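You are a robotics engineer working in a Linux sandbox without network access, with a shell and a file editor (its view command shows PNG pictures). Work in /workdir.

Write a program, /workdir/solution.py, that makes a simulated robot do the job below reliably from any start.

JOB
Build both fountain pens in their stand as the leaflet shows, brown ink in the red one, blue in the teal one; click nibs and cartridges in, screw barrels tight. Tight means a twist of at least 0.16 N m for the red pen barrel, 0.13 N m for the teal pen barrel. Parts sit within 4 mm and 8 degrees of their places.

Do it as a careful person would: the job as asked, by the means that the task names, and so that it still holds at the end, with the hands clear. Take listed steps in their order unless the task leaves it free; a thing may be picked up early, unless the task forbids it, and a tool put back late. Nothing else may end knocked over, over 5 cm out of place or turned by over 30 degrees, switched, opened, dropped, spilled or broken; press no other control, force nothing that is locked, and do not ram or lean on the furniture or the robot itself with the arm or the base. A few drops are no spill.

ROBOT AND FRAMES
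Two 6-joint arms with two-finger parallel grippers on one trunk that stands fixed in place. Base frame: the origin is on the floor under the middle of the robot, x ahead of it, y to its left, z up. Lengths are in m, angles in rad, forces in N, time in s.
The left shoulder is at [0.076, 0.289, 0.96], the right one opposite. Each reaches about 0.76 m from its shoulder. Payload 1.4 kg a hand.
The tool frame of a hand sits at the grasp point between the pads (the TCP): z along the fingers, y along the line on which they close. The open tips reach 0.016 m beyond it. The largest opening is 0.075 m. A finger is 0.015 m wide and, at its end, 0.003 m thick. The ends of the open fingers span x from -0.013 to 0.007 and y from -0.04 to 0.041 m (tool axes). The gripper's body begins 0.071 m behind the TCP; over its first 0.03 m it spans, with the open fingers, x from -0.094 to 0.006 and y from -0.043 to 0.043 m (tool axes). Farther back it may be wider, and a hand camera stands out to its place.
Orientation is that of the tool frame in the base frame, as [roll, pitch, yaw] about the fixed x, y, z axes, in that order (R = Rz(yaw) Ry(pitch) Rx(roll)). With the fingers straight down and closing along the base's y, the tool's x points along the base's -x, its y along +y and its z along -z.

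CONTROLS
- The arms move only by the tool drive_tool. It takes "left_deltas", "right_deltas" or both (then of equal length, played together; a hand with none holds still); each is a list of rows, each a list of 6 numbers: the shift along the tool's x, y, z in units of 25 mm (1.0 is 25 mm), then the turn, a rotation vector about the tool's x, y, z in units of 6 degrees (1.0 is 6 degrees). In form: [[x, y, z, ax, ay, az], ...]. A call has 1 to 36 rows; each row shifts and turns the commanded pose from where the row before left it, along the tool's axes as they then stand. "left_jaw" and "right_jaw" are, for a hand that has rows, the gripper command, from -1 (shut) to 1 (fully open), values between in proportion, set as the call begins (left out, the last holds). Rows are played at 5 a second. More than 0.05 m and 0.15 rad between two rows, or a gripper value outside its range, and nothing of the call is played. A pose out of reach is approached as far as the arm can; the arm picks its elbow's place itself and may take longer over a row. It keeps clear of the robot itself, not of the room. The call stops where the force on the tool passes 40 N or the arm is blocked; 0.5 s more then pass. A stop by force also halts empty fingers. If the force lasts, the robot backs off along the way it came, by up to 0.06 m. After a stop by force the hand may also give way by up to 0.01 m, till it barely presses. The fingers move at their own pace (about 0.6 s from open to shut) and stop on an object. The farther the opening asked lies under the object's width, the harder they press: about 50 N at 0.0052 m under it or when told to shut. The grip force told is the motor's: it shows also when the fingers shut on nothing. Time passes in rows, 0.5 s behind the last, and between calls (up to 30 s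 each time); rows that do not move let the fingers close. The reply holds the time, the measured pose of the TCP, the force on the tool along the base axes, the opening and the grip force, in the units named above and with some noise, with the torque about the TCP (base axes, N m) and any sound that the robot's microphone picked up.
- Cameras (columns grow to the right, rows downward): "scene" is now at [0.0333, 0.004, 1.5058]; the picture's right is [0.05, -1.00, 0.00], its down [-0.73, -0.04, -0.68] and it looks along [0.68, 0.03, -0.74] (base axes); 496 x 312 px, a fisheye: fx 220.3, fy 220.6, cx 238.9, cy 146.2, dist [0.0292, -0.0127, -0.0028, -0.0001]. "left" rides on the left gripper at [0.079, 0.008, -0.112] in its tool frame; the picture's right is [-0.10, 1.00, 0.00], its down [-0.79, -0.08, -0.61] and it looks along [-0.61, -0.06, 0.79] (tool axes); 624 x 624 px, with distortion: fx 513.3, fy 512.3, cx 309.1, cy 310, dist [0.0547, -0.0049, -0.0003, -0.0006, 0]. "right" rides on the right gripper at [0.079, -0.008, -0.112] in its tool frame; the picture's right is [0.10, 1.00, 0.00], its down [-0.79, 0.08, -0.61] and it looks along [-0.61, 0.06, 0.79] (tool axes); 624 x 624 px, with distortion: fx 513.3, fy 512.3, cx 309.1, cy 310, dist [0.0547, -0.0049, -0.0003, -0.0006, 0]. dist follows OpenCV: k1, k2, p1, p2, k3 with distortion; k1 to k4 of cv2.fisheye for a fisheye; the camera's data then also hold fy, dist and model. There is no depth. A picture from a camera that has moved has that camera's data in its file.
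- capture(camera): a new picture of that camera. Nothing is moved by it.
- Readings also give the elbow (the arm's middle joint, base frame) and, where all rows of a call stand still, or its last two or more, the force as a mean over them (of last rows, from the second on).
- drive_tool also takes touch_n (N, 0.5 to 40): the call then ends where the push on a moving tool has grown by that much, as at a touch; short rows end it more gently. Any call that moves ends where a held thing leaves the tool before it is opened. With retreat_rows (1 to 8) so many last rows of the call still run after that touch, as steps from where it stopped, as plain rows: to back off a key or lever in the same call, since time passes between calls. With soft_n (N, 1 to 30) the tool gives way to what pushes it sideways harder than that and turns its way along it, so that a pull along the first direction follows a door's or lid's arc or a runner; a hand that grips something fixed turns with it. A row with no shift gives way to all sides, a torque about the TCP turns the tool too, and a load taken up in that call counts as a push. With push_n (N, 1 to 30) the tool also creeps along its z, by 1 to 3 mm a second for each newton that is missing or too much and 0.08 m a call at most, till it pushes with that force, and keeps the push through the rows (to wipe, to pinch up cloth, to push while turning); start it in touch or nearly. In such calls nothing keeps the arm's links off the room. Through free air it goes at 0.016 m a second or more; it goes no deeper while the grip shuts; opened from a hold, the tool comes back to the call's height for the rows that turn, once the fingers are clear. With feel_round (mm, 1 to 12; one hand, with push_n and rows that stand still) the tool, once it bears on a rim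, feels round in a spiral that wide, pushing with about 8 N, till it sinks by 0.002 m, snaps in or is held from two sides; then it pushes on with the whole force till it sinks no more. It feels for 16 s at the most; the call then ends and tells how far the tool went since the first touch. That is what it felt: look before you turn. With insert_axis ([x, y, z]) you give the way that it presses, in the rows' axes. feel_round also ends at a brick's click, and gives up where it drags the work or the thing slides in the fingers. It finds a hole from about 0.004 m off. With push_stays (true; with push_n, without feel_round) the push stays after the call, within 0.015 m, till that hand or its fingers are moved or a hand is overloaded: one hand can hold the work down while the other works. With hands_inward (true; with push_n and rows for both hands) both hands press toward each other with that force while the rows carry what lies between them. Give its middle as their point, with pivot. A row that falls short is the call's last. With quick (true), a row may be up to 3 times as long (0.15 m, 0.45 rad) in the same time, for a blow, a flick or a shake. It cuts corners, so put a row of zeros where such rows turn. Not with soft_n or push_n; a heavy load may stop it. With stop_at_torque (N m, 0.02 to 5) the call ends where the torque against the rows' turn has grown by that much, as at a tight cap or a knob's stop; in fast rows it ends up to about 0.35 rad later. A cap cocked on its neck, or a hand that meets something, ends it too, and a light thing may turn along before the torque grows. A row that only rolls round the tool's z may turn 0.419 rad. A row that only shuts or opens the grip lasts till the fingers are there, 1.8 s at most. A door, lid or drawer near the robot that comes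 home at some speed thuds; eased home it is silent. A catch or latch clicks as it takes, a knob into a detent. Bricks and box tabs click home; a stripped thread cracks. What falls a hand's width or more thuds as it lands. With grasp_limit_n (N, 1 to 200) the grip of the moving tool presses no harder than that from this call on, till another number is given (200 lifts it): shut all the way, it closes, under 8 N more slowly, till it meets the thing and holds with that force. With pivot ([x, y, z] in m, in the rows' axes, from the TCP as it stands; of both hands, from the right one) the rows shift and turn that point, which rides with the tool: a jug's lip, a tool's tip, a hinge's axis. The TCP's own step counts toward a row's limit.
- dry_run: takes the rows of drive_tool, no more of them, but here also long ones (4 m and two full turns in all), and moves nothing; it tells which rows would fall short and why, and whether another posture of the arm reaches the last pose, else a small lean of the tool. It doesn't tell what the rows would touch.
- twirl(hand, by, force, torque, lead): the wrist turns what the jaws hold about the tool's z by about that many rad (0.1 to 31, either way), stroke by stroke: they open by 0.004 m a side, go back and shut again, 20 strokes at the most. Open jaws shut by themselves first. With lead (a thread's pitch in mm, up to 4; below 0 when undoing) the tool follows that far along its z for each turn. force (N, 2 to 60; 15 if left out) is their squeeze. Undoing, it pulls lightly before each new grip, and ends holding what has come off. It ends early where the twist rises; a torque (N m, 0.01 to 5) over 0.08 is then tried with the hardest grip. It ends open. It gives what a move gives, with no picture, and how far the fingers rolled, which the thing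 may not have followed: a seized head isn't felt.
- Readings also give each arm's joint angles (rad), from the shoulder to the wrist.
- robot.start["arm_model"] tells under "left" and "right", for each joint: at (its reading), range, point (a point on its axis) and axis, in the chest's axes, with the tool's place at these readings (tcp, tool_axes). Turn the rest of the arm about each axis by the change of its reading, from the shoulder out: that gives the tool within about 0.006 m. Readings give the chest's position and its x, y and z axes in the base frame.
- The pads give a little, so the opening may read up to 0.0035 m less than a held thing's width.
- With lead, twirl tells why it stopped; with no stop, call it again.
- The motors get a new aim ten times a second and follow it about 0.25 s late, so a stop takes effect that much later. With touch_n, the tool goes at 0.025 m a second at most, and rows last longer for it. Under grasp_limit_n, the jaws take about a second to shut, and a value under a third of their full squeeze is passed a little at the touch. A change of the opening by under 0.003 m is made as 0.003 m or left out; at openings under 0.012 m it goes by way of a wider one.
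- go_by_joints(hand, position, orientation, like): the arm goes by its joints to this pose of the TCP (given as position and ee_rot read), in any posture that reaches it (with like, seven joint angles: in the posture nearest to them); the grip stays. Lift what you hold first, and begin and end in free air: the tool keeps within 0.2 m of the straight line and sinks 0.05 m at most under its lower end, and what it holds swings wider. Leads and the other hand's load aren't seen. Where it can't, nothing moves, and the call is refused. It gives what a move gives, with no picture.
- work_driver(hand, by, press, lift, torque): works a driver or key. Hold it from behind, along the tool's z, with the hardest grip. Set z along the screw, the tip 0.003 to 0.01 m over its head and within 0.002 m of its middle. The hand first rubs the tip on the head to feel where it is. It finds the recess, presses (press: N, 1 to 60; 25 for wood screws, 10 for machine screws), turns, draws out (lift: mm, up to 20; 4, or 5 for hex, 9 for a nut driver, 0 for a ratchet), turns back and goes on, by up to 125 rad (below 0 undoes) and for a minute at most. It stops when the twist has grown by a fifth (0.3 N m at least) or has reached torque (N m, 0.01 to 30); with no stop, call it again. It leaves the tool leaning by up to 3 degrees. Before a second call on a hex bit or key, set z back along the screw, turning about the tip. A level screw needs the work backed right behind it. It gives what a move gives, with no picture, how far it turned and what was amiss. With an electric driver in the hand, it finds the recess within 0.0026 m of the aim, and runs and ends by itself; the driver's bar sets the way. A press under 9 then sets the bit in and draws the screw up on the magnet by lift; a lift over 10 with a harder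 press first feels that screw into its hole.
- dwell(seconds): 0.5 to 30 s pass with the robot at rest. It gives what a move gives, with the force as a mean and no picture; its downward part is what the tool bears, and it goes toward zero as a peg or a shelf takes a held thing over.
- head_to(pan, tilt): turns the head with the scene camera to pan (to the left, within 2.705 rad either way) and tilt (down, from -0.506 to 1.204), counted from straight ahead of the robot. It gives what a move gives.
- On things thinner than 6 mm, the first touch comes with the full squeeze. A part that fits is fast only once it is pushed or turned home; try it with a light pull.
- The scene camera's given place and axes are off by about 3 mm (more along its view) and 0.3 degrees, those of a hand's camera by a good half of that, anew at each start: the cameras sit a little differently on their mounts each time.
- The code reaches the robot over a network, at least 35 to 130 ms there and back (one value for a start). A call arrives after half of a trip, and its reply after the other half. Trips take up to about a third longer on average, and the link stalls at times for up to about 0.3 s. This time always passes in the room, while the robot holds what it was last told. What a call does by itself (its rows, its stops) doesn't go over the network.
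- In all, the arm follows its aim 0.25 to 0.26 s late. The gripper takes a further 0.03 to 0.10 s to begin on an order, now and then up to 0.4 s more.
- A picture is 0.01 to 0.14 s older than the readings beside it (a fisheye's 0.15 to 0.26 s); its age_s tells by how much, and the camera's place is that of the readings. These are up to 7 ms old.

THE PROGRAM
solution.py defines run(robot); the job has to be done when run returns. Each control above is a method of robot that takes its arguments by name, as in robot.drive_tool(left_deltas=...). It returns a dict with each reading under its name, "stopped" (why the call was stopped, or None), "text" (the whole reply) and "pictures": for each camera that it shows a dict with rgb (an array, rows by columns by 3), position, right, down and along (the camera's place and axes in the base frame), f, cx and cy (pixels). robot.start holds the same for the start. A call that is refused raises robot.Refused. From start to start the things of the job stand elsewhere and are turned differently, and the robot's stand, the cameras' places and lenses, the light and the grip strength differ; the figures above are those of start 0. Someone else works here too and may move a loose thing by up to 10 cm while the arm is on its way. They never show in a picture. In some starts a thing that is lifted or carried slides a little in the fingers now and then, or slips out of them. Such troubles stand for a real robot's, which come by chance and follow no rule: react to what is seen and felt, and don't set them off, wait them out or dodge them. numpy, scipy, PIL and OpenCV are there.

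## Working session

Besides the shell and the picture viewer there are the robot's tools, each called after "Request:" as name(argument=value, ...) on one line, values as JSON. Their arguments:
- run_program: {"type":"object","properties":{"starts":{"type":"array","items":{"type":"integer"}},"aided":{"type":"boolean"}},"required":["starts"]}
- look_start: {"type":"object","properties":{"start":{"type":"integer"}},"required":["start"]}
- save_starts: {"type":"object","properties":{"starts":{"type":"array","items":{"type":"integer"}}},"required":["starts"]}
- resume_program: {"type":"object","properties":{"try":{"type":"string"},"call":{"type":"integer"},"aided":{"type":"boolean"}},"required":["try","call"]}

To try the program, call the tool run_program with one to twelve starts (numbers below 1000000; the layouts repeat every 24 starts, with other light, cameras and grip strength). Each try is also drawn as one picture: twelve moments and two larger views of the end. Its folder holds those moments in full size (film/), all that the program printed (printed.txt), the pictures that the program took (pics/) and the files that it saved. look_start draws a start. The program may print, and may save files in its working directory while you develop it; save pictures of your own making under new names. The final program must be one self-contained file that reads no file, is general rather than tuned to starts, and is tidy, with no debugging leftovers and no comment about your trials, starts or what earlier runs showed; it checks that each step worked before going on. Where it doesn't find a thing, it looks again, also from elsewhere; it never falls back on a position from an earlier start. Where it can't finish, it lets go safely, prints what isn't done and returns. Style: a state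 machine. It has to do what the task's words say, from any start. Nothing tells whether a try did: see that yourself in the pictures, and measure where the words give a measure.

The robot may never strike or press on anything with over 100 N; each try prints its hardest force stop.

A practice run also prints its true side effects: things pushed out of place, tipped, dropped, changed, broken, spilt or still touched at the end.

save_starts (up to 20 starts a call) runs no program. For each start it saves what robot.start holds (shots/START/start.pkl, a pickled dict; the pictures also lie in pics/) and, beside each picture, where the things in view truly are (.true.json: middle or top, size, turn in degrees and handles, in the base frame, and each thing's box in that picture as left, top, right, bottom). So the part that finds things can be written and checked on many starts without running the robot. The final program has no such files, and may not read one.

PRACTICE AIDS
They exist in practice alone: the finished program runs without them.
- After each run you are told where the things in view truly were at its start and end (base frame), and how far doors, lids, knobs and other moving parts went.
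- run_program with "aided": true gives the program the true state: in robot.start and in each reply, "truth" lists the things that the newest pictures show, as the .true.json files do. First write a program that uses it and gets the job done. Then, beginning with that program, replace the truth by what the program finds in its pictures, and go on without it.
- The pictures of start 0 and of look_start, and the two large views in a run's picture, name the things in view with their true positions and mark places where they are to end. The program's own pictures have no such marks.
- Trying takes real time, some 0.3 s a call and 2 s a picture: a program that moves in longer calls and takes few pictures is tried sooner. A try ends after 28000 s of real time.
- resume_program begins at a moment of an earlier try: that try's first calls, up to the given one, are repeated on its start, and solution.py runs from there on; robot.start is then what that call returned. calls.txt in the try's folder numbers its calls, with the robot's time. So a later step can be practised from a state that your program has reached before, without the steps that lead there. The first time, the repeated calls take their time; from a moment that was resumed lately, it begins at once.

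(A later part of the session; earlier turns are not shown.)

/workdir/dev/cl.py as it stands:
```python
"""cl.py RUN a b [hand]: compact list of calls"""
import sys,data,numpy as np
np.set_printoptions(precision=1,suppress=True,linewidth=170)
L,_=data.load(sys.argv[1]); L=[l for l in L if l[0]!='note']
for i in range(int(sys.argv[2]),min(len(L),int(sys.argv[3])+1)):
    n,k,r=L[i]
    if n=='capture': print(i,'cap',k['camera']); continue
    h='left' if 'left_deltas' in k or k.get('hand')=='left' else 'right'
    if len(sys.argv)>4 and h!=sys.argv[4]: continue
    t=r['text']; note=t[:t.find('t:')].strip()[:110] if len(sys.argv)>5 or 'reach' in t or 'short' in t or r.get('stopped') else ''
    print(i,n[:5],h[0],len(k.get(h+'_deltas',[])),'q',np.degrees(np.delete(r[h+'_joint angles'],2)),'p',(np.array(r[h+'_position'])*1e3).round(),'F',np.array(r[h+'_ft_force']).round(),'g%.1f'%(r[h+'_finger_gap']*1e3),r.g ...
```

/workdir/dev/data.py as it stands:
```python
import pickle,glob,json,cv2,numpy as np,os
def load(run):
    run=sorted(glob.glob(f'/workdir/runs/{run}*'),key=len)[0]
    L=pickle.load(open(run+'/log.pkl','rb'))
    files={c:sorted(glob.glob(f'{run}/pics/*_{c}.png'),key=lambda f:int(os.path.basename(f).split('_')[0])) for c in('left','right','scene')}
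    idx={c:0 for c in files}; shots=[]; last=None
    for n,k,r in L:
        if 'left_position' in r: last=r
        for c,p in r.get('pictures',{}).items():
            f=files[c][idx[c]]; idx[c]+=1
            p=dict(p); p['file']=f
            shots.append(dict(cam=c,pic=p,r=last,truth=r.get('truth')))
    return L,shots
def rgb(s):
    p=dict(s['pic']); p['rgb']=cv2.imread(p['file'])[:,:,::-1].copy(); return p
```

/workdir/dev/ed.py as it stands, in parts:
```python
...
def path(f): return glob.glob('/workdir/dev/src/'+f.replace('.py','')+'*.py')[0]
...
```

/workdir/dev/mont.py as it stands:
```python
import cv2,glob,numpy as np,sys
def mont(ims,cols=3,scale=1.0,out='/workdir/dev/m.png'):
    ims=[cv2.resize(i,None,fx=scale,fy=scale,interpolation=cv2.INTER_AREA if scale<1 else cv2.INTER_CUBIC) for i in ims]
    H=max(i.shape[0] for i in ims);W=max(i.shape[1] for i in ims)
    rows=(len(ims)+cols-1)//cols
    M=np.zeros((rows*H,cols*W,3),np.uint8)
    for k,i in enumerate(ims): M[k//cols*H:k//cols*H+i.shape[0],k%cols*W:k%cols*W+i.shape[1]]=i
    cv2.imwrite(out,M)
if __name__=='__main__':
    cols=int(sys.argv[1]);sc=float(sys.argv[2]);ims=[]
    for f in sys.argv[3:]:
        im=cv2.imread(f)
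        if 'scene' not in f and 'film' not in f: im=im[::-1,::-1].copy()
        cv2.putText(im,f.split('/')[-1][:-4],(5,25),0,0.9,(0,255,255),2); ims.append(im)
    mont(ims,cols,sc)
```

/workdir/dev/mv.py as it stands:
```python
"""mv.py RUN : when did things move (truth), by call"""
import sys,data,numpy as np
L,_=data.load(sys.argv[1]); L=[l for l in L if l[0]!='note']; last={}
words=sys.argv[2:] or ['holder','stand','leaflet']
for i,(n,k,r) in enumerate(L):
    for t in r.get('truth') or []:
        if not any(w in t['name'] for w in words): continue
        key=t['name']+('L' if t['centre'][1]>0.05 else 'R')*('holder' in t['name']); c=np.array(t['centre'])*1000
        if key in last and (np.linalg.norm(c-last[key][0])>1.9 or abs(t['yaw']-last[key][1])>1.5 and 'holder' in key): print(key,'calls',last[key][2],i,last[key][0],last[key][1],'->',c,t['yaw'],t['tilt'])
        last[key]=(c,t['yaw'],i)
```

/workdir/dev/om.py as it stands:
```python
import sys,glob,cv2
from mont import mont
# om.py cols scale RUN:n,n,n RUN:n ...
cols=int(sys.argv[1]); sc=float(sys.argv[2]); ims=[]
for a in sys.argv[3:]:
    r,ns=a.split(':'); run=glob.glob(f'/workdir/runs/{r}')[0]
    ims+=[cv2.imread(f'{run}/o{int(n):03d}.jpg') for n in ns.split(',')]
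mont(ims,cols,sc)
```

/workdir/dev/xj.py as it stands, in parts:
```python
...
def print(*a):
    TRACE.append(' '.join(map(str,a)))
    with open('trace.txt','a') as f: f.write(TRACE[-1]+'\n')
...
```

```bash
cd /workdir/dev; cat src/h_grips.py
```

```text
# ---------------------------------------------------------------------------------------------
# Grips
# ---------------------------------------------------------------------------------------------

FINGERTIP = mirrored([(7, 0, 16), (7, 2.8, 16), (-5, 0, 16), (-5, 2.8, 16)], 1)
PAD = 11 * MM * UP


def is_lying(pose):
    return abs(pose.axis[2]) < 0.5


def trued(pose):
    """The same round part with its x down if it lies, or ahead if it stands."""
    across = unit(np.cross(pose.axis, -UP if is_lying(pose) else EX))
    return Pose(np.array([np.cross(across, pose.axis), across, pose.axis]).T, pose.p)


class Grip:
    """The fingers on a part: `tilt` is the angle between them and its axis, `spin` their way round it,
    and this height of the axis lies at the point `pad` of the tool.
    A lying part may be taken askew; it then swings into line as the fingers shut."""

    def __init__(self, hand, tilt, spin, height, pad, skew=0.0):
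        self.hand, self.tilt, self.spin, self.height, self.pad, self.skew = hand, tilt, spin, height, pad, skew
        self.on_part = Pose(rot_x(-skew) @ tool_axes(spin, tilt), height * UP) @ Pose(p=-pad)

    def tool(self, part_pose, back=0.0):
        tool = trued(part_pose) @ self.on_part
        return Pose(tool.R, tool.along(-back))

    def spun(self, spin):
        return Grip(self.hand, self.tilt, spin, self.height, self.pad)

    def raised(self, height):
        return Grip(self.hand, self.tilt, self.spin, self.height + height, self.pad)

    def part_in_tool(self):
        return self.tool(Pose()).inv()

    def opening(self, part):
        """How far the fingers open to go round the part."""
        if not self.skew:
            return 2 * part.shape.radius + (13 if part.parent is None else 16) * MM
        centres, radii = part.shape.balls()
        centres = self.part_in_tool() @ centres
        chords = (radii + 6 * MM) ** 2 - np.maximum(0, FINGERS[1][0].distance(centres * [1, 0, 1])) ** 2
        return 2 * (np.abs(centres[chords > 0, 1]) + np.sqrt(chords[chords > 0])).max()


def lying_grip(hand, shape, tilt, lean, height, skew=0.0):
    """A grip whose shut fingertips end just over the table, or None if they would hardly pass the axis."""
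    radius = shape.radius_at(np.array([height]))[0]
    depth = (shape.radius - 0.7 * MM - (radius + FINGERTIP[:, 1].max()) * abs(np.sin(lean))) / np.cos(lean)
    down = np.sign(tilt) * np.array([-np.cos(tilt), 0, np.sin(tilt)])
    pad = PAD + (((FINGERTIP - PAD) @ down).max() - depth) * down
    return Grip(hand, tilt, lean + np.pi * (tilt < 0), height, pad, skew) if depth > 0.35 * radius else None


def hover(tool, gap):
    """How far back from a pose the open fingers stay clear of the table."""
    tips = FINGERTIP + gap / 2 * EY
    lowest = (tool @ np.vstack([tips, tips * [1, -1, 1]]))[:, 2].min()
    return max(5 * MM, (lowest - TABLE - 2 * MM) / tool.axis[2])


def standing_grip(hand, tilt, spin, reach, pad=10 * MM):
    """A grip whose fingertips come down to this height of the part."""
    lowest = (FINGERTIP[:, 0] * np.sin(tilt) + (FINGERTIP[:, 2] - pad) * np.cos(tilt)).max()
    return Grip(hand, tilt, spin, reach + lowest, pad * UP)


def carrying(held, target, spin):
    """The tool pose that brings a round part, held at this pose in the fingers, to the target."""
    R = tool_axes(0, np.arctan2(-held.axis[0], -held.axis[2]))
    R = trued(target).R @ rot_z(spin) @ rot_between(R @ held.axis, UP) @ R
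    return Pose(R, target.p - R @ held.p)


def softness(arm, tool):
    """Rates how poorly the tool can press down in this pose, by how far its aim must turn for each newton."""
    J = jacobian(arm.hand, arm.joints_at(tool), tool.p)
    return 150 * max(0, norm(J[3:] @ (J[2] / STIFFNESS)) - 0.013)


SPINS = np.arange(0, 360, 10) * DEG
STANDING_TILTS = np.array([20, 30, 10, 40, 0, 50, 60, -20, -35, -50]) * DEG
PRESSING_TILTS = np.r_[-50, -35, -20, 0:61:5] * DEG
LYING_TILTS = np.array([55, 60, 65, 70, -55, -60, -65, -70, -75]) * DEG
STEEP_TILTS = np.outer([1, -1], np.arange(50, 131, 10)).ravel() * DEG
AWKWARD_TILTS = np.outer([1, -1], np.arange(35, 146, 5)).ravel() * DEG
LEANS = np.array([0, 8, -8, 16, -16, 24, -24]) * DEG
SKEWS = np.arange(-45, 46, 15) * DEG
SIGHT_TO_PADS = 33 * DEG
POOR_GRIP = -1.2
SEAT_ROOM = 0.02
PRESS_DIP = 0.045
HOLDER_SHIFT = 0.038
HANDY_SPOT = np.array([0.36, 0, TABLE])


def placing_room(world, hand, part):
    return Room(world, hand, [part, part.cap.base] + world.family(part.cap), without_other_arm=True,
                dip=PRESS_DIP * (part.kind is INK))


def can_place(world, part, tool):
    """Whether the arm still has the room to bring a held part to its seat with this tool pose."""
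    room, q = placing_room(world, part.parent, part), world.arms[part.parent].read_joints(tool)
    return joint_margin(q) > 0.04 and room.path_clearance([q], 2 * part.shape.radius)[0] > -MM


def placing_spin(world, hand, part, held):
    """The score and the spin of the best way to bring a part, held at this pose in the fingers, to its seat."""
    if (held.inv() @ (12 * MM * UP))[2] < part.kind.reach - 7 * MM:
        return -np.inf, 0.0
    places = [part.place(world, rise) for rise in (part.kind.lowered, part.kind.entry + SEAT_ROOM)]
    options = [[carrying(held, place, spin) for place in places] for spin in SPINS]
    options = [tools + [tools[0] @ Pose(p=-0.035 * UP)] for tools in options]
    room = placing_room(world, hand, part)
    scores = rate_poses(room, options, 2 * part.shape.radius + 10 * MM, [(part.shape, held)])
    if part.kind is INK:
        scores -= [0.5 * softness(room.arm, tools[0]) if np.isfinite(score) else 0 for score, tools in zip(scores, options)]
    return scores.max(), SPINS[scores.argmax()]


def rate_grips(world, part, grips, poses, lift=0.0):
    """Scores grips of one hand, each on the part at its own pose."""
    lying = is_lying(poses[0])
    in_base = part.parent is part.base
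    touching = [part] if lying else [part, part.parent] + in_base * world.family(part.cap)
    floor = poses[0].along(part.kind.waist)[2] - part.shape.radius if lying else None
    room = Room(world, grips[0].hand, touching, without_other_arm=True, floor=floor, dip=PRESS_DIP * in_base)
    options = [[grip.tool(pose), grip.tool(pose, 0.025), grip.tool(pose, 0.06), grip.tool(pose).shifted(lift * UP)]
               for grip, pose in zip(grips, poses)]
    scores = rate_poses(room, options, [grip.opening(part) for grip in grips], [])
    if in_base:
        scores -= [softness(room.arm, tools[0]) if np.isfinite(score) else 0 for score, tools in zip(scores, options)]
    if not lying:
        return scores - [0.4 * abs(grip.tilt - 20 * DEG) for grip in grips]
    oddness = [0.8 * abs(np.sin(grip.spin)) + abs(grip.skew) + 20 * abs(grip.height - part.kind.waist) for grip in grips]
    return np.minimum(scores, 2.5 * scores - 0.6) - oddness


def grips_for(part, hand, pose, tilt, awkward=False):
    if not is_lying(pose):
        return [standing_grip(hand, tilt, spin, part.kind.reach) for spin in SPINS]
    heights = [part.kind.waist] + awkward * [0.5 * part.shape.length, 0.9 * part.shape.length]
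    grips = [lying_grip(hand, part.shape, tilt, *way) for way in itertools.product(LEANS, heights, SKEWS if awkward else [0])]
    return [grip for grip in grips if grip]


def best_grips(world, part, tilts, lift=0.0, awkward=False):
    """For each hand and tilt that will do, the score and the best grip on the part where it is."""
    pose, found = world.pose(part), []
    for hand, tilt in itertools.product(HANDS, tilts):
        grips = grips_for(part, hand, pose, tilt, awkward) if norm(pose.p - arm_base(hand)) < 0.8 else []
        if grips:
            scores = rate_grips(world, part, grips, [pose] * len(grips), lift)
            found.append((scores.max(), grips[scores.argmax()]))
    return [(score, grip) for score, grip in found if np.isfinite(score)]


def ranked(pairs):
    return [item for score, item in sorted(pairs, key=lambda pair: -pair[0]) if np.isfinite(score)]


def fetching_grips(world, part):
    """Grips on a part with which it can also be put in its place, the best first."""
    tilts = LYING_TILTS if is_lying(world.pose(part)) else STANDING_TILTS
    rated = [((score, placing_spin(world, grip.hand, part, grip.part_in_tool())[0]), grip)
             for score, grip in best_grips(world, part, tilts, lift=0.04)]
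    return ranked((sum(scores) + min(scores), grip) for scores, grip in rated)


def rate_moving_grips(world, part):
    """Scores and grips on a lying part that will do to lay it down elsewhere.
    Steep fingers are best, and a camera that does not see the part end on."""
    found = best_grips(world, part, STEEP_TILTS, 0.04)
    if not any(score > 0.4 for score, grip in found):
        found = best_grips(world, part, AWKWARD_TILTS, 0.04, awkward=True)
    found = [(score - 0.3 * abs(np.cos(grip.tilt)) - 0.5 * np.cos(grip.tilt + SIGHT_TO_PADS) ** 2, grip) for score, grip in found]
    return [(score, grip) for score, grip in found if score > POOR_GRIP or part.cramped]


def freeing_shifts(world, holder, part):
    """Small shifts of a holder after which a part that lies beside it offers a grip, the best first."""
    pose, rated = holder.local, []
    room = Room(world, HANDS[0], world.family(holder), without_other_arm=True)
    foot = pose @ (HOLDER.wire(0.02) * LEVEL + 0.012 * UP)
    for shift in HOLDER_SHIFT * np.array([EX, -EX, EY, -EY]) @ pose.R.T:
        if room.outside((foot + shift)[None], 0, True)[0] > 3 * MM:
            holder.local = pose.shifted(shift)
            rated += [(score, shift) for score, grip in rate_moving_grips(world, part)]
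    holder.local = pose
    return ranked(rated)


def holder_grips(world, holder):
    """Hands, and their poses on a holder that take it across its width; the best first."""
    grips = [Pose(tool_axes(heading, tilt * DEG), (x, 0, HOLDER.height - 2 * MM))
             for heading in (0, np.pi) for tilt in (0, 20, 40) for x in (0, -0.07, 0.07)]
    options = [[holder.local @ grip, holder.local @ grip.shifted(0.05 * UP)] for grip in grips]
    return ranked((score, (hand, grip)) for hand in HANDS for score, grip in zip(
        rate_poses(Room(world, hand, without_other_arm=True), options, FULL_GAP, need=MM), grips))


def pressing_grips(world, part):
    """Grips on a part that stands in its base, the best first."""
    return ranked(best_grips(world, part, PRESSING_TILTS))


def grip_on(part):
    """The grip in which a held part is, as it would be if the part lay level on the table."""
    held = part.local
    height = (held.inv() @ PAD)[2]
    tilt = np.arctan2(-held.axis[0], -held.axis[2])
    return Grip(part.parent, tilt, np.pi if tilt < 0 else 0, height, held.along(height))


def unhandiness(points, hand):
    """How far points are from the middle of the work, and beyond where a hand reaches straight down."""
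    return norm(points - HANDY_SPOT) + 3 * np.maximum(0, norm((points - arm_base(hand)) * LEVEL) - 0.45)


def laying_poses(world, part, spots):
    """Where to lay a held part down, so that a grip for putting it in is then to be had."""
    poses = [lying_pose(spot + part.shape.radius * UP, part.kind.waist, direction)
             for spot in spots for direction in np.arange(0, 360, 20) * DEG]
    room, (centres, radii) = Room(world, part.parent, without_other_arm=True), part.shape.balls()
    poses = [pose for pose in poses if room.outside((pose @ centres + 0.012 * UP)[None], radii, True)[0] > 0.008]
    if not poses:
        return []
    scores = rate_grips(world, part, [grip_on(part)] * len(poses), poses, 0.04)
    poses, scores = [pose for pose, score in zip(poses, scores) if np.isfinite(score)], scores[np.isfinite(scores)]
    then = np.full(len(poses), -np.inf)
    for hand, tilt in itertools.product(HANDS, LYING_TILTS if poses else []):
        for after in grips_for(part, hand, poses[0], tilt)[:1]:
            placing = placing_spin(world, hand, part, after.part_in_tool())[0]
            if np.isfinite(placing):
                then = np.maximum(then, placing + rate_grips(world, part, [after] * len(poses), poses))
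    return ranked(zip(scores + np.maximum(2 * then, -2) - [norm(pose.p - HANDY_SPOT) for pose in poses], poses))


# Screwing takes both hands, since the pen turns freely in its socket. These are the tilts and the heights
# over the cap's foot of the hand that holds (its pads stay under the barrel) and of the hand that turns.
HOLDS = [(tilt * DEG, height * MM) for tilt in (-65, -55, -45, -36, -28, -20) for height in (57, 47)]
HOLDS += [(tilt * DEG, height * MM) for tilt in (60, 64, 67, 69, 71) for height in (51, 56)]
TURNS = list(itertools.product(np.array([-40, 0, 15, 24, 36, 50, 58, 65, 72, 80, 92]) * DEG, (122 * MM, 136 * MM)))
TURN_PAD = 7 * MM * UP
TURN_GAP = 28 * MM
THREAD = 3 * 2 * np.pi
TIGHT = {RED: 0.16, TEAL: 0.13}


def hand_points(gap, fine):
    points = [piece.skin(3 * MM) if fine else piece.wire(7 * MM) for piece in FINGERS[1]]
    finger = np.vstack(points) + gap / 2 * EY
    body = [piece.skin(5 * MM) if fine else piece.wire(12 * MM) for piece in PALM + CAMERA_BODY]
    return np.vstack([finger, finger * [1, -1, 1]] + body)


@functools.cache
def room_between_hands():
    """The room between the hands for each hold, each turning grip and each spin of one against the other."""
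    trees = [cKDTree(hand_points(gap, True)) for gap in (15 * MM, TURN_GAP)]
    wires = [hand_points(gap, False) for gap in (TURN_GAP, 15 * MM)]
    table = np.zeros((len(HOLDS), len(TURNS), len(SPINS)))
    for (i, hold), (j, turn), k in itertools.product(enumerate(HOLDS), enumerate(TURNS), range(len(SPINS) // 2 + 1)):
        between = (Grip(None, hold[0], 0, hold[1], PAD).part_in_tool()
                   @ Grip(None, turn[0], SPINS[k], turn[1], TURN_PAD).tool(Pose()))
        table[i, j, k] = table[i, j, -k] = min(
            (np.minimum(tree.query(pose @ wire, distance_upper_bound=0.02)[0], 0.02) - 0.03 * norm(wire)).min()
            for tree, wire, pose in zip(trees, wires, (between, between.inv())))
    return table


class Screwing:
    """A grip that holds the cap, one that turns the barrel, the angle of a stroke, and what the strokes have felt."""

    def __init__(self, hold, turn, angle):
        self.hold, self.turn, self.angle = hold, turn.raised(-NIB.seat - BARREL.seat), angle
        self.squeeze, self.twists, self.last_spin = 32, [], turn.spin - angle

    def stroke(self, barrel, end=None):
        """The tool poses of a stroke, in which the barrel may be eased from its pose to another."""
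        start, end = (Pose(p=pose.along(self.turn.height) - self.turn.height * UP) for pose in (barrel, end or barrel))
        return [self.turn.spun(self.last_spin + (1 - share) * self.angle).tool(start.toward(end, min(1, 2 * share)))
                for share in np.linspace(0, 1, int(self.angle / (6 * DEG)) + 1)]

    def forearms_clear(self, world, pen):
        holder, turner = world.arms[self.hold.hand], world.arms[self.turn.hand]
        holding = holder, holder.joints_at(self.hold.tool(pen))
        turning = [(turner, turner.joints_at(tool)) for tool in self.stroke(pen.shifted((NIB.seat + BARREL.seat) * UP))[::2]]
        return all(room_between(arm_balls(*one), arm_balls(*other, True)) > 0.025
                   for turn in turning for one, other in ((holding, turn), (turn, holding)))

    def felt(self, barrel, twist):
        """Notes a stroke's twist. What is read while the thread still runs free is the arms' own friction.
        The last strokes are short; if the fingers slip too soon on the seated barrel, they squeeze harder."""
        barrel.turned += self.angle
        if barrel.turned < 0.88 * THREAD:
            barrel.free_twists.append(twist)
            return
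        self.angle = min(self.angle, 50 * DEG)
        self.twists.append(twist - np.median(barrel.free_twists[-9:]))
        if (self.twists[-1] > 0.08 or barrel.turned > 1.1 * THREAD) and max(self.twists[-2:]) < 1.5 * TIGHT[barrel.colour]:
            self.squeeze += 5

    def is_tight(self, barrel):
        """Two of the last strokes well over the twist that is needed or, if the fingers give no more, just over."""
        second_best = sorted(([0] * 4 + self.twists)[-4:])[2]
        return second_best > TIGHT[barrel.colour] * (1.35 if self.squeeze < 60 else 1.0)


def screwing_plans(world, cap):
    """Ways to screw the barrel onto the pen with this cap, the best first."""
    pen = Pose(p=world.pose(cap).p)
    plans = []
    for hand in HANDS:
        holds = [Grip(hand, tilt, spin, height, PAD) for tilt, height in HOLDS for spin in SPINS]
        turns = [Grip(OTHER[hand], tilt, spin, height, TURN_PAD) for tilt, height in TURNS for spin in SPINS]
        hold_scores, turn_scores = (
            rate_poses(Room(world, grips[0].hand, world.family(cap), without_other_arm=True),
                       [[grip.tool(pen), grip.tool(pen, 0.04)] for grip in grips], TURN_GAP, [], need=MM)
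            for grips in (holds, turns))
        for i in np.flatnonzero(hold_scores > 0):
            between = np.roll(room_between_hands()[i // len(SPINS)], i % len(SPINS), 1)
            worst = np.minimum(turn_scores.reshape(between.shape), (between - 2 * MM) / (10 * MM))
            worst = np.minimum(worst, min(hold_scores[i], 0.8))
            for steps in range(1, 11):
                worst = np.minimum(worst, np.roll(worst, 1, 1))
                if steps >= 2 and worst.max() > 0:
                    may_brake = holds[i].tilt > 0 and holds[i].height > 55 * MM
                    score = worst.max() + 0.1 * hold_scores[i] - 1.6 / steps - 0.35 * may_brake
                    plans.append((score, Screwing(holds[i], turns[worst.argmax()], steps * SPINS[1])))
    return list(itertools.islice((plan for plan in ranked(plans) if plan.forearms_clear(world, pen)), 20))
```

```bash
cd /workdir/dev; sed -n '/^def spot_lying/,$p' src/g_find.py; sed -n '/^def joint_margin/,/^def arm_chain/p' src/a_geom.py | head -40; grep -n "JOINT_LOW\b.*=\|JOINT_HIGH.*=" src/*.py; python3 - <<'E'
import data
L,_=data.load('035_start11'); L=[l for l in L if l[0]!='note']
import numpy as np
for i,(n,k,r) in enumerate(L):
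    if 'out of reach' in r.get('text','') or r.get('stopped'):
        print(i,n,r.get('stopped'),np.degrees(np.delete(r['right_joint angles'],2)).round(0), [l for l in r['text'].split('\n') if 'reach' in l][:1])
E
```

```text
def spot_lying(world, view, part):
    """The likeliest pose of a part that lies on the table or on a block, and its likeness."""
    eye, shape = world.eye(view), part.shape
    mask = (view.likely[part.colour] > 0.4).astype(np.uint8)
    count, _, stats, middles = cv2.connectedComponentsWithStats(mask)
    solids = [(solid, pose) for solid, pose in world.solids(view.camera) if solid is not shape]
    height = shape.middle_of(part.colour)
    best = (0.0, None)
    for i in 1 + np.argsort(-stats[1:, cv2.CC_STAT_AREA])[:25]:
        ray = eye.R @ view.rays(middles[i])[0]
        depth, colour, index = (a[0] for a in cast_all(solids, eye.p, ray[None]))
        if ray[2] > -0.1 or colour == part.colour or colour == HIDDEN:
            continue
        levels = [TABLE] + ([TABLE + solids[index][0].height] if index >= 0 and colour in (WOOD, GREY) else [])
        for level in levels:
            distance = (level + shape.radius - eye.p[2]) / ray[2]
            area = stats[i, cv2.CC_STAT_AREA] * (distance / view.focal[0]) ** 2
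            if distance > depth + 0.02 or norm(eye.p + distance * ray - part.cap.place(world).p) > 0.5:
                continue
            if not 0.08 < area / shape.area_of(part.colour) < 5:
                continue
            points = [eye.p + distance * ray]
            if ray[2] > -0.6 and not view.fisheye:
                points.append(points[0] + 0.4 * shape.radius * (ray / ray[2] - UP))
            poses = [lying_pose(point, height + shift, direction) for point in points
                     for direction in np.arange(0, 360, 5) * DEG for shift in np.array([-6, -3, 0, 3, 6]) * MM]
            scores = likeness(view, eye, shape, poses)
            if scores.max() > best[0]:
                best = (scores.max(), poses[scores.argmax()])
    return best
def joint_margin(q):
    """How far the joints are from their nearest end; a straight elbow counts as one."""
    if q is None:
        return -1.0
    return min((q - JOINT_LOW).min(), (JOINT_HIGH - q).min(), 0.5 * (q[2] - JOINT_LOW[2]))


src/a_geom.py:33:JOINT_LOW = np.array([-2.583, -1.536, 0.24, -1.536, 0.035, -2.059])
src/a_geom.py:34:JOINT_HIGH = np.array([3.019, 2.059, 3.054, 1.536, 3.107, 2.059])
799 drive_tool None [ 27.  53.  71.  -5.  67. -10.] ["right hand out of reach, approached as far as the arm can: row 1 (row 1: the arm can't take that pose from this posture; short by 0.0 m and 0.052 rad)"]
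1030 drive_tool None [ 25.  55.  65.   1.  56. -17.] ["right hand out of reach, approached as far as the arm can: row 1 (row 1: the arm can't take that pose from this posture; short by 0.0 m and 0.052 rad)"]
```

```bash
cd /workdir/dev; python3 cl.py 035_start11 790 802 right | cut -c1-150; python3 cl.py 035_start11 1024 1034 right | cut -c1-150; python3 - <<'E'
import data,glob,os,re
import numpy as np
for d in sorted(glob.glob('../runs/03[0-5]*')):
    run=os.path.basename(d)
    try: L,_=data.load(run)
    except Exception as e: continue
    L=[l for l in L if l[0]!='note']
    for i,(n,k,r) in enumerate(L):
        if 'out of reach' in r.get('text','') or r.get('stopped'):
            h='left' if 'left_deltas' in k else 'right'
            print(run,i,r.get('stopped'),np.degrees(np.delete(r[h+'_joint angles'],2)).round(0), [re.sub('.*can: ','',l)[:110] for l in r['text'].split('\n') if 'reach' in l][:1], len(k.get(h+'_deltas',[])), np.round(k[h+'_deltas'][0],2))
E
```

```text
790 drive r 30 q [ 21.3  74.6  25.5  32.9  37.5 -34.3] p [618.  43. 887.] F [-10.  -3.   0.] g27.7  
791 go_by r 0 q [ 21.4  75.6  22.1  34.5  37.5 -34.2] p [620.  44. 895.] F [-6. -2.  1.] g27.7  
792 cap right
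793 drive r 2 q [ 21.4  74.1  24.5  33.2  36.9 -34.2] p [618.  45. 898.] F [1. 1. 1.] g27.7  
794 drive r 2 q [ 21.4  73.7  26.4  32.7  37.  -34.2] p [615.  44. 891.] F [ 1.  1. -1.] g27.7  
795 drive r 2 q [ 21.6  72.6  29.7  31.7  38.8 -34.2] p [614.  42. 882.] F [ 6.  2. -1.] g27.7  
796 go_by r 0 q [ 21.6  73.2  28.6  32.2  38.8 -34.3] p [614.  42. 882.] F [ 0. -0. -2.] g27.7  
797 drive r 6 q [ 21.6  72.8  29.5  31.8  38.8 -34.3] p [614.  42. 882.] F [4. 1. 0.] g14.8  
798 drive r 31 q [ 27.   53.1  71.5  -5.5  67.2 -10.2] p [611.  44. 879.] F [11.  5. -2.] g14.8  
799 drive r 30 q [ 26.9  53.2  71.4  -5.3  67.1 -10.3] p [611.  44. 878.] F [-0.  1. -1.] g27.7  
800 go_by r 0 q [ 26.9  53.2  71.3  -5.3  67.1 -10.3] p [611.  44. 878.] F [-3. -2. -0.] g27.7  
801 drive r 2 q [ 26.9  53.2  71.3  -5.3  67.1 -10.3] p [611.  44. 878.] F [-3. -1. -1.] g27.7  
802 drive r 2 q [ 26.9  53.2  71.3  -5.3  67.1 -10.3] p [611.  44. 879.] F [-3. -1. -1.] g27.7  
1024 drive r 3 q [ 21.7  75.5  20.7  37.8  38.8 -36. ] p [616.  43. 895.] F [-2. -2. -0.] g28.4  
1025 drive r 2 q [ 21.6  75.6  18.8  38.9  38.8 -36. ] p [618.  42. 905.] F [ 0.  0. -1.] g28.4  
1026 drive r 3 q [ 21.5  74.2  25.   35.5  38.2 -35.2] p [613.  42. 888.] F [-2. -1.  1.] g28.4  
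1027 drive r 2 q [ 21.5  74.9  23.3  36.1  38.1 -35.3] p [615.  42. 890.] F [-2. -1. -1.] g28.4  
1028 drive r 6 q [ 21.5  74.5  24.   35.7  38.2 -35.4] p [615.  42. 890.] F [-1. -0.  1.] g14.0  
1029 drive r 24 q [ 24.8  55.2  65.4   0.7  56.6 -16.6] p [611.  44. 888.] F [12.  4.  0.] g14.0  
1030 drive r 25 q [ 24.7  55.3  65.2   0.9  56.5 -16.7] p [611.  43. 887.] F [ 0. -1.  0.] g28.1  
1031 drive r 2 q [ 24.8  55.5  60.9   4.4  56.5 -16.7] p [617.  47. 906.] F [-1. -2. -2.] g28.1  
1032 drive r 2 q [ 24.8  55.4  60.8   4.7  56.5 -16.7] p [616.  47. 906.] F [-1. -1. -2.] g28.1  
1033 drive r 10 q [ 22.3  44.1  70.4   6.1  54.2 -17.9] p [598.  14. 956.] F [10.  5.  0.] g28.1  
030_start11 507 stopped in row 4 (left hand): the arm was blocked; the commanded pose is now the measured one [ 28.  52.  70.  14. 111.  21.] [] 4 [ 0.71  0.11  0.15 -0.1   0.47  0.2 ]
030_start11 662 stopped in row 4 (left hand): the arm was blocked; the commanded pose is now the measured one [ 28.  52.  70.  15. 111.  21.] [] 4 [ 0.71  0.12  0.15 -0.11  0.48  0.2 ]
030_start12 960 None [ 69.  16. 150. -64. 126.   6.] ["row 6 (row 6: the arm would meet the robot's body; short by 0.007 m and 0.0 rad)"] 9 [-0.38 -0.01 -0.08  0.1  -0.28  0.3 ]
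031_start11 33 stopped in row 21 (left hand): the arm was blocked (hand on something outside); the commanded pose is now the measured one [28. 74. 33. 48. 89.  1.] [] 21 [ 0.65  0.02 -0.06 -0.02  0.57  0.  ]
032_start11 28 stopped in row 25 (left hand): the arm was blocked (hand on something outside); the commanded pose is now the measured one [ 28.  64.  74. -15.  87.   1.] [] 25 [0. 0. 0. 0. 0. 0.]
032_start11 37 stopped in row 19 (left hand): the force on the tool passed its limit at 40 N (the readings are from after the stop); the commanded pose is now the measured one [28. 77. 47.  4. 87.  1.] [] 25 [0. 0. 0. 0. 0. 0.]
032_start11 58 stopped in row 11 (left hand): the arm was blocked (hand on something outside); the commanded pose is now the measured one [28. 62. 60. 25. 89.  1.] [] 11 [ 0.3   0.    0.12 -0.    0.22  0.  ]
033_start11 257 stopped in row 3 (left hand): the arm was blocked; the commanded pose is now the measured one [ 21.  61.  53.  31.  78. -14.] [] 3 [ 0.31  0.04  0.3  -0.02  0.18 -0.01]
034_start16 179 stopped in row 9 (right hand): the held thing left the tool; the commanded pose is now the measured one [ 8. 69. 42. 34. 75. 23.] [] 9 [-0.57  0.45 -0.59 -0.13 -0.28 -0.09]
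034_start23 912 stopped in row 11 (right hand): the held thing left the tool; the commanded pose is now the measured one [ 60.  10. 125.  16. 127.  48.] [] 22 [-0.01  0.01 -0.    0.27 -0.04  0.21]
035_start11 799 None [ 27.  53.  71.  -5.  67. -10.] ["row 1 (row 1: the arm can't take that pose from this posture; short by 0.0 m and 0.052 rad)"] 30 [0. 0. 0. 0. 0. 0.]
035_start11 1030 None [ 25.  55.  65.   1.  56. -17.] ["row 1 (row 1: the arm can't take that pose from this posture; short by 0.0 m and 0.052 rad)"] 25 [0. 0. 0. 0. 0. 0.]
```

```bash
cd /workdir/dev; export OMP_NUM_THREADS=1; python3 om.py 5 0.45 035_start11:93,94,100,101,102,103,107,108,109,110; python3 mv.py 035_start11 brown | tail -22 | head -14
```

```text
brown ink cartridge calls 474 475 [ 313. -411.  987.] -62.0 -> [ 267. -425.  984.] -68.0 19
brown ink cartridge calls 478 479 [ 267. -425.  984.] -69.0 -> [295. -70. 797.] -23.0 20
brown ink cartridge calls 480 481 [295. -70. 796.] -23.0 -> [298. -65. 765.] -23.0 19
brown ink cartridge calls 481 482 [298. -65. 765.] -23.0 -> [315. -42. 744.] -43.0 90
brown ink cartridge calls 616 617 [315. -42. 744.] -43.0 -> [315. -45. 743.] 126.0 90
brown ink cartridge calls 619 620 [316. -46. 744.] 125.0 -> [316. -46. 779.] 125.0 89
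brown ink cartridge calls 621 622 [316. -46. 779.] 125.0 -> [316. -47. 781.] 125.0 89
brown ink cartridge calls 623 624 [316. -47. 781.] 125.0 -> [440.  96. 779.] 153.0 89
brown ink cartridge calls 626 627 [441.  96. 779.] 153.0 -> [439.  93. 753.] 152.0 89
brown ink cartridge calls 628 629 [439.  93. 753.] 152.0 -> [438.  94. 750.] 152.0 89
brown ink cartridge calls 629 630 [438.  94. 750.] 152.0 -> [437.  94. 744.] 152.0 89
brown ink cartridge calls 646 647 [437.  94. 743.] 150.0 -> [435.  95. 744.] 149.0 90
brown ink cartridge calls 647 648 [435.  95. 744.] 149.0 -> [435.  92. 780.] 148.0 90
brown ink cartridge calls 649 650 [435.  92. 780.] 148.0 -> [518.  19. 856.] 93.0 29
```

View /workdir/dev/m.png

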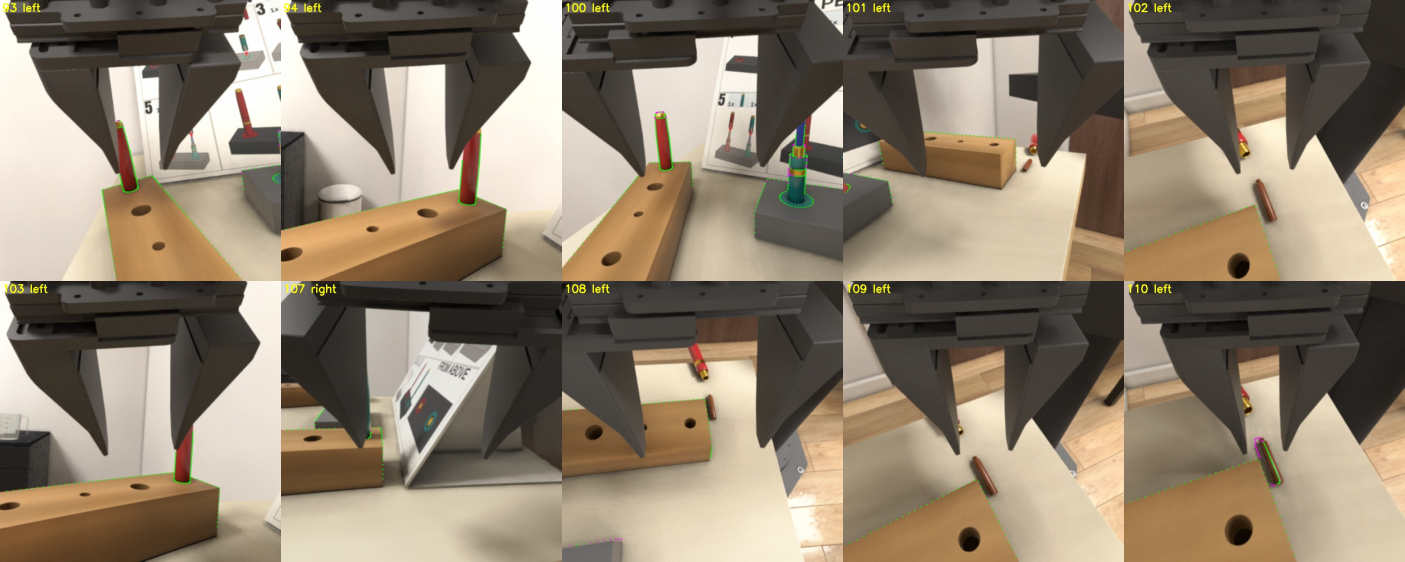

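```bash
cd /workdir/dev; export OMP_NUM_THREADS=1; cat t26.py; python3 t26.py 035_start11:102,109 | cut -c1-220; grep -n "def adopt" -B1 -A32 src/d_world.py; grep -n "def refit" -A18 src/d_world.py;  grep -n "def likeness" -A32 src/g_find.py
```

```text
from st import *
import sys
for a in sys.argv[1:]:
  r,ns=a.split(':')
  for n in map(int,ns.split(',')):
    w,b,v,seen=relook(r,n); p=b.part; S=state(r,n-1)[1].N[p.name]
    for ex in (None,relook(r,n-1)[1].N[p.name].local) :
        if ex is None and 0: continue
        w,b,v,seen=relook(r,n); p=b.part; ok=b.find_lying(v,p,ex); t=truth(r,n,p.name)
        print(r,n,'exp' if ex else '   ',ok,ok and ((w.pose(p).along(.031)-t[0])[:2]*1e3).round(),ok and round((bearing(w.pose(p).axis)/DEG-t[1])%360))
035_start11 102     True [13. 15.] 89
035_start11 102     True [13. 15.] 89
035_start11 109     True [16. 13.] 90
035_start11 109     True [16. 13.] 90
435-
436:    def adopt(self, view, thing, guesses):
437-        """Takes in a lying thing at the guess (a pose and how far off it may be) that its edges bear out best,
438-        an earlier one if there is little in it. False if they bear out none."""
439-        start, best = self.snapshot(), (0.0, None)
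440-        for pose, doubt in guesses:
441-            self.put_lying(thing, pose, doubt)
442-            share = self.refit(view, thing)
443-            if share > best[0] + 0.06:
444-                best = (share, self.snapshot())
445-            self.restore(start)
446-        if best[1]:
447-            self.restore(best[1])
448-        else:
449-            self.forget(thing)
450-        return bool(best[1])
451-
452-    def change_since(self, snapshot):
453-        delta = np.zeros(len(self.cov))
454-        for arm, value in zip(self.arms.values(), snapshot[0]):
455-            delta[arm.slot] = arm.values - value
456-        for thing, local in snapshot[1]:
457-            delta[thing.slot] = np.r_[vec_of(thing.local.R @ local.R.T), thing.local @ thing.pivot - local @ thing.pivot]
458-        return delta
459-
460-
432:    def refit(self, view, thing):
433-        edges = self.edges(view, [thing])
434-        return len(edges) >= 14 and self.fit(view, thing, edges, 0.5)
435-
436-    def adopt(self, view, thing, guesses):
437-        """Takes in a lying thing at the guess (a pose and how far off it may be) that its edges bear out best,
438-        an earlier one if there is little in it. False if they bear out none."""
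439-        start, best = self.snapshot(), (0.0, None)
440-        for pose, doubt in guesses:
441-            self.put_lying(thing, pose, doubt)
442-            share = self.refit(view, thing)
443-            if share > best[0] + 0.06:
444-                best = (share, self.snapshot())
445-            self.restore(start)
446-        if best[1]:
447-            self.restore(best[1])
448-        else:
449-            self.forget(thing)
450-        return bool(best[1])
98:def likeness(view, eye, shape, poses, lowest=4 * MM):
99-    """For each pose, how much more the part's colours show on it, from this height up, than beside it."""
100-    z = np.linspace(lowest, shape.length - 2 * MM, 14)
101-    radius, colours = shape.radius_at(z), shape.colour_at(z)
102-    axes = np.array([pose.axis for pose in poses])[:, None]
103-    on = np.array([pose.p for pose in poses])[:, None] + z[:, None] * axes
104-    across = unit(np.cross(on - eye.p, axes))
105-    front = np.cross(across, axes) * radius[:, None]
106-    pixel = norm(on - eye.p)[..., None] / view.focal[0]
107-    beside = across * (radius[:, None] + np.maximum(3 * MM, 1.6 * pixel))
108-
109-    def shown(points):
110-        uv = view.pixels(eye.inv() @ points)
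111-        dark = (colours == BLACK) | (colours == HIDDEN)
112-        return (view.shows(np.where(dark, BLACK, colours), uv) + view.shows(np.where(dark, GREY, -1), uv)
113-                + view.shows(np.where(colours == HIDDEN, GOLD, -1), uv))
114-
115-    return (shown(on + front) - (shown(on + beside) + shown(on - beside)) / 2).mean(1)
116-
117-
118-def spot_lying(world, view, part):
119-    """The likeliest pose of a part that lies on the table or on a block, and its likeness."""
120-    eye, shape = world.eye(view), part.shape
121-    mask = (view.likely[part.colour] > 0.4).astype(np.uint8)
122-    count, _, stats, middles = cv2.connectedComponentsWithStats(mask)
123-    solids = [(solid, pose) for solid, pose in world.solids(view.camera) if solid is not shape]
124-    height = shape.middle_of(part.colour)
125-    best = (0.0, None)
126-    for i in 1 + np.argsort(-stats[1:, cv2.CC_STAT_AREA])[:25]:
127-        ray = eye.R @ view.rays(middles[i])[0]
128-        depth, colour, index = (a[0] for a in cast_all(solids, eye.p, ray[None]))
129-        if ray[2] > -0.1 or colour == part.colour or colour == HIDDEN:
130-            continue
```

```bash
cd /workdir/dev; export OMP_NUM_THREADS=1; grep -n -A6 "look 101" ../runs/035_start11/trace.txt | cut -c1-150; cat st.py; grep -n "def fit" -A42 src/d_world.py
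```

```text
210:  look 101 l d [ 0.2 -0.3 -0.9] hol:100 sta:96
211-== pick brown cartridge  call 540 t 903 cpu 76
212-  look 102 l d [-1.2 -1.6 -0.2] hol:100
213-brown cartridge: it is not where it was
214-== recover brown cartridge  call 546 t 925 cpu 84
215-== survey brown cartridge  call 549 t 930 cpu 84
216-== find brown cartridge  call 554 t 942 cpu 85
"""state(run,n) -> world, bench, view, as before look n; truth(run,n)"""
import os,pickle,functools,glob
os.environ['OMP_NUM_THREADS']='1'
from lib import *
import data
np.set_printoptions(precision=2,suppress=True,linewidth=170)
@functools.lru_cache(4)
def _load(run):
    f=f'/workdir/runs/{run}/states.pkl'
    return pickle.load(open(f,'rb')),data.load(run)
def count(run): return sorted(n for n,s in _load(run)[0].items() if 'pic' in s)
def state(run,n):
    S,(L,shots)=_load(run); s=S[n]
    w=World({h:Pose(*a[4]) for h,a in s['arms'].items()}); b=Bench(w); w.cov=s['cov'].copy()
    for h,(v,q,lash,gap,m,k) in s['arms'].items():
        a=w.arms[h]; a.set(v.copy()); a.q=q; a.lash=lash; a.gap=gap; a.mount_known=k
    N={p.name:p for p in b.parts}; N.update(stand=b.stand,holder0=b.holders[0],holder1=b.holders[1],peg0=Thing('peg',PEG),peg1=Thing('peg',PEG))
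    for p in b.parts:
        p.slot=s['slots'][p.name]; p.done,p.clicked,p.troubles,i=s['parts'][p.name]; p.holder=None if i is None else b.holders[i]
    for name,parent,loc,piv,slot in s['things']:
        t=N[name]; t.parent=N.get(parent,parent); t.local=Pose(*loc); t.pivot=piv; t.slot=slot; w.things.append(t)
    w.scenery=[(x,Pose(*s['scenery'][0])) for x in LEAFLET_PIECES]
    b.N=N; b.part=N.get(s['part']); b.call=s['call']
    if 'pic' not in s: return w,b,None
    sh=shots[s['pic']]; v=View(sh['cam'],data.rgb(sh)); b.shot=sh
    sc=[x for x in shots[:s['pic']] if x['cam']=='scene']; b.overview=View('scene',data.rgb(sc[-1]))
    return w,b,v
TN={'cap':'desk pen cap','nib section':'nib section','cartridge':'ink cartridge','barrel':'pen barrel'}
def truth(run,n,name):
    """latest truth of a part or 'pen stand' at look n: centre, yaw, tilt, age in pictures"""
    S,(L,shots)=_load(run); i=S[n]['pic']
    c,_,k=name.partition(' '); name=c+' '+TN[k] if k in TN else name
    for j in range(i,-1,-1):
        for t in shots[j]['truth'] or []:
            if t['name']==name: return np.array(t['centre']),t['yaw'],t['tilt'],i-j
def overlay(w,v,label=''):
    im=np.clip(v.image[:,:,::-1],0,255).astype(np.uint8).copy(); e=w.edges(v,w.things)
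    if len(e):
        sh,f=v.find_edges(e,2.0)
        for u,d,k in zip(e.uv,sh,f): cv2.circle(im,tuple(np.round(u*8).astype(int)),6,(0,255,0) if k and abs(d)<1.3 else (255,0,255),-1,cv2.LINE_AA,3)
    im=im[::-1,::-1].copy(); cv2.putText(im,label,(5,25),0,0.8,(0,255,255),2); return im
class Replay(Job):
    def __init__(s,w,b,v):
        s.world=w; s.bench=b; s.part=b.part; s.last_seen={}
        s.rig=type('R',(),dict(gap=lambda _,h:w.arms[h].gap,picture=lambda _,h:v))()
def relook(run,n):
    w,b,v=state(run,n); j=Replay(w,b,v); return w,b,v,j.look(v.camera)
408:    def fit(self, view, thing, edges, least):
409-        """Fits one thing: first where it is expected, then by a search within its doubt.
410-        Gives the share of its edges that show, or 0 if that is under `least`."""
411-        start = self.snapshot()
412-        doubt = self.doubt_in_pixels(edges)
413-        best = (0.0, None)
414-        for attempt in range(3):
415-            if attempt == 0 and doubt > 12:
416-                continue
417-            delta = self.search(view, edges) if attempt else np.zeros(len(self.cov))
418-            self.cov = self.refine(view, [thing], delta, (6, 4, 2.5) if doubt > 1.5 else (3, 2))
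419-            count, share = self.agreement(view, thing)
420-            share *= min(1, count / (0.6 * len(edges)))
421-            if share > best[0] + 0.06:
422-                best = (share, self.snapshot())
423-            self.restore(start)
424-            if share > 0.75 or doubt < 2:
425-                break
426-        thing.share = best[0]
427-        if best[0] < least:
428-            return 0.0
429-        self.restore(best[1])
430-        return best[0]
431-
432-    def refit(self, view, thing):
433-        edges = self.edges(view, [thing])
434-        return len(edges) >= 14 and self.fit(view, thing, edges, 0.5)
435-
436-    def adopt(self, view, thing, guesses):
437-        """Takes in a lying thing at the guess (a pose and how far off it may be) that its edges bear out best,
438-        an earlier one if there is little in it. False if they bear out none."""
439-        start, best = self.snapshot(), (0.0, None)
440-        for pose, doubt in guesses:
441-            self.put_lying(thing, pose, doubt)
442-            share = self.refit(view, thing)
443-            if share > best[0] + 0.06:
444-                best = (share, self.snapshot())
445-            self.restore(start)
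446-        if best[1]:
447-            self.restore(best[1])
448-        else:
449-            self.forget(thing)
450-        return bool(best[1])
```

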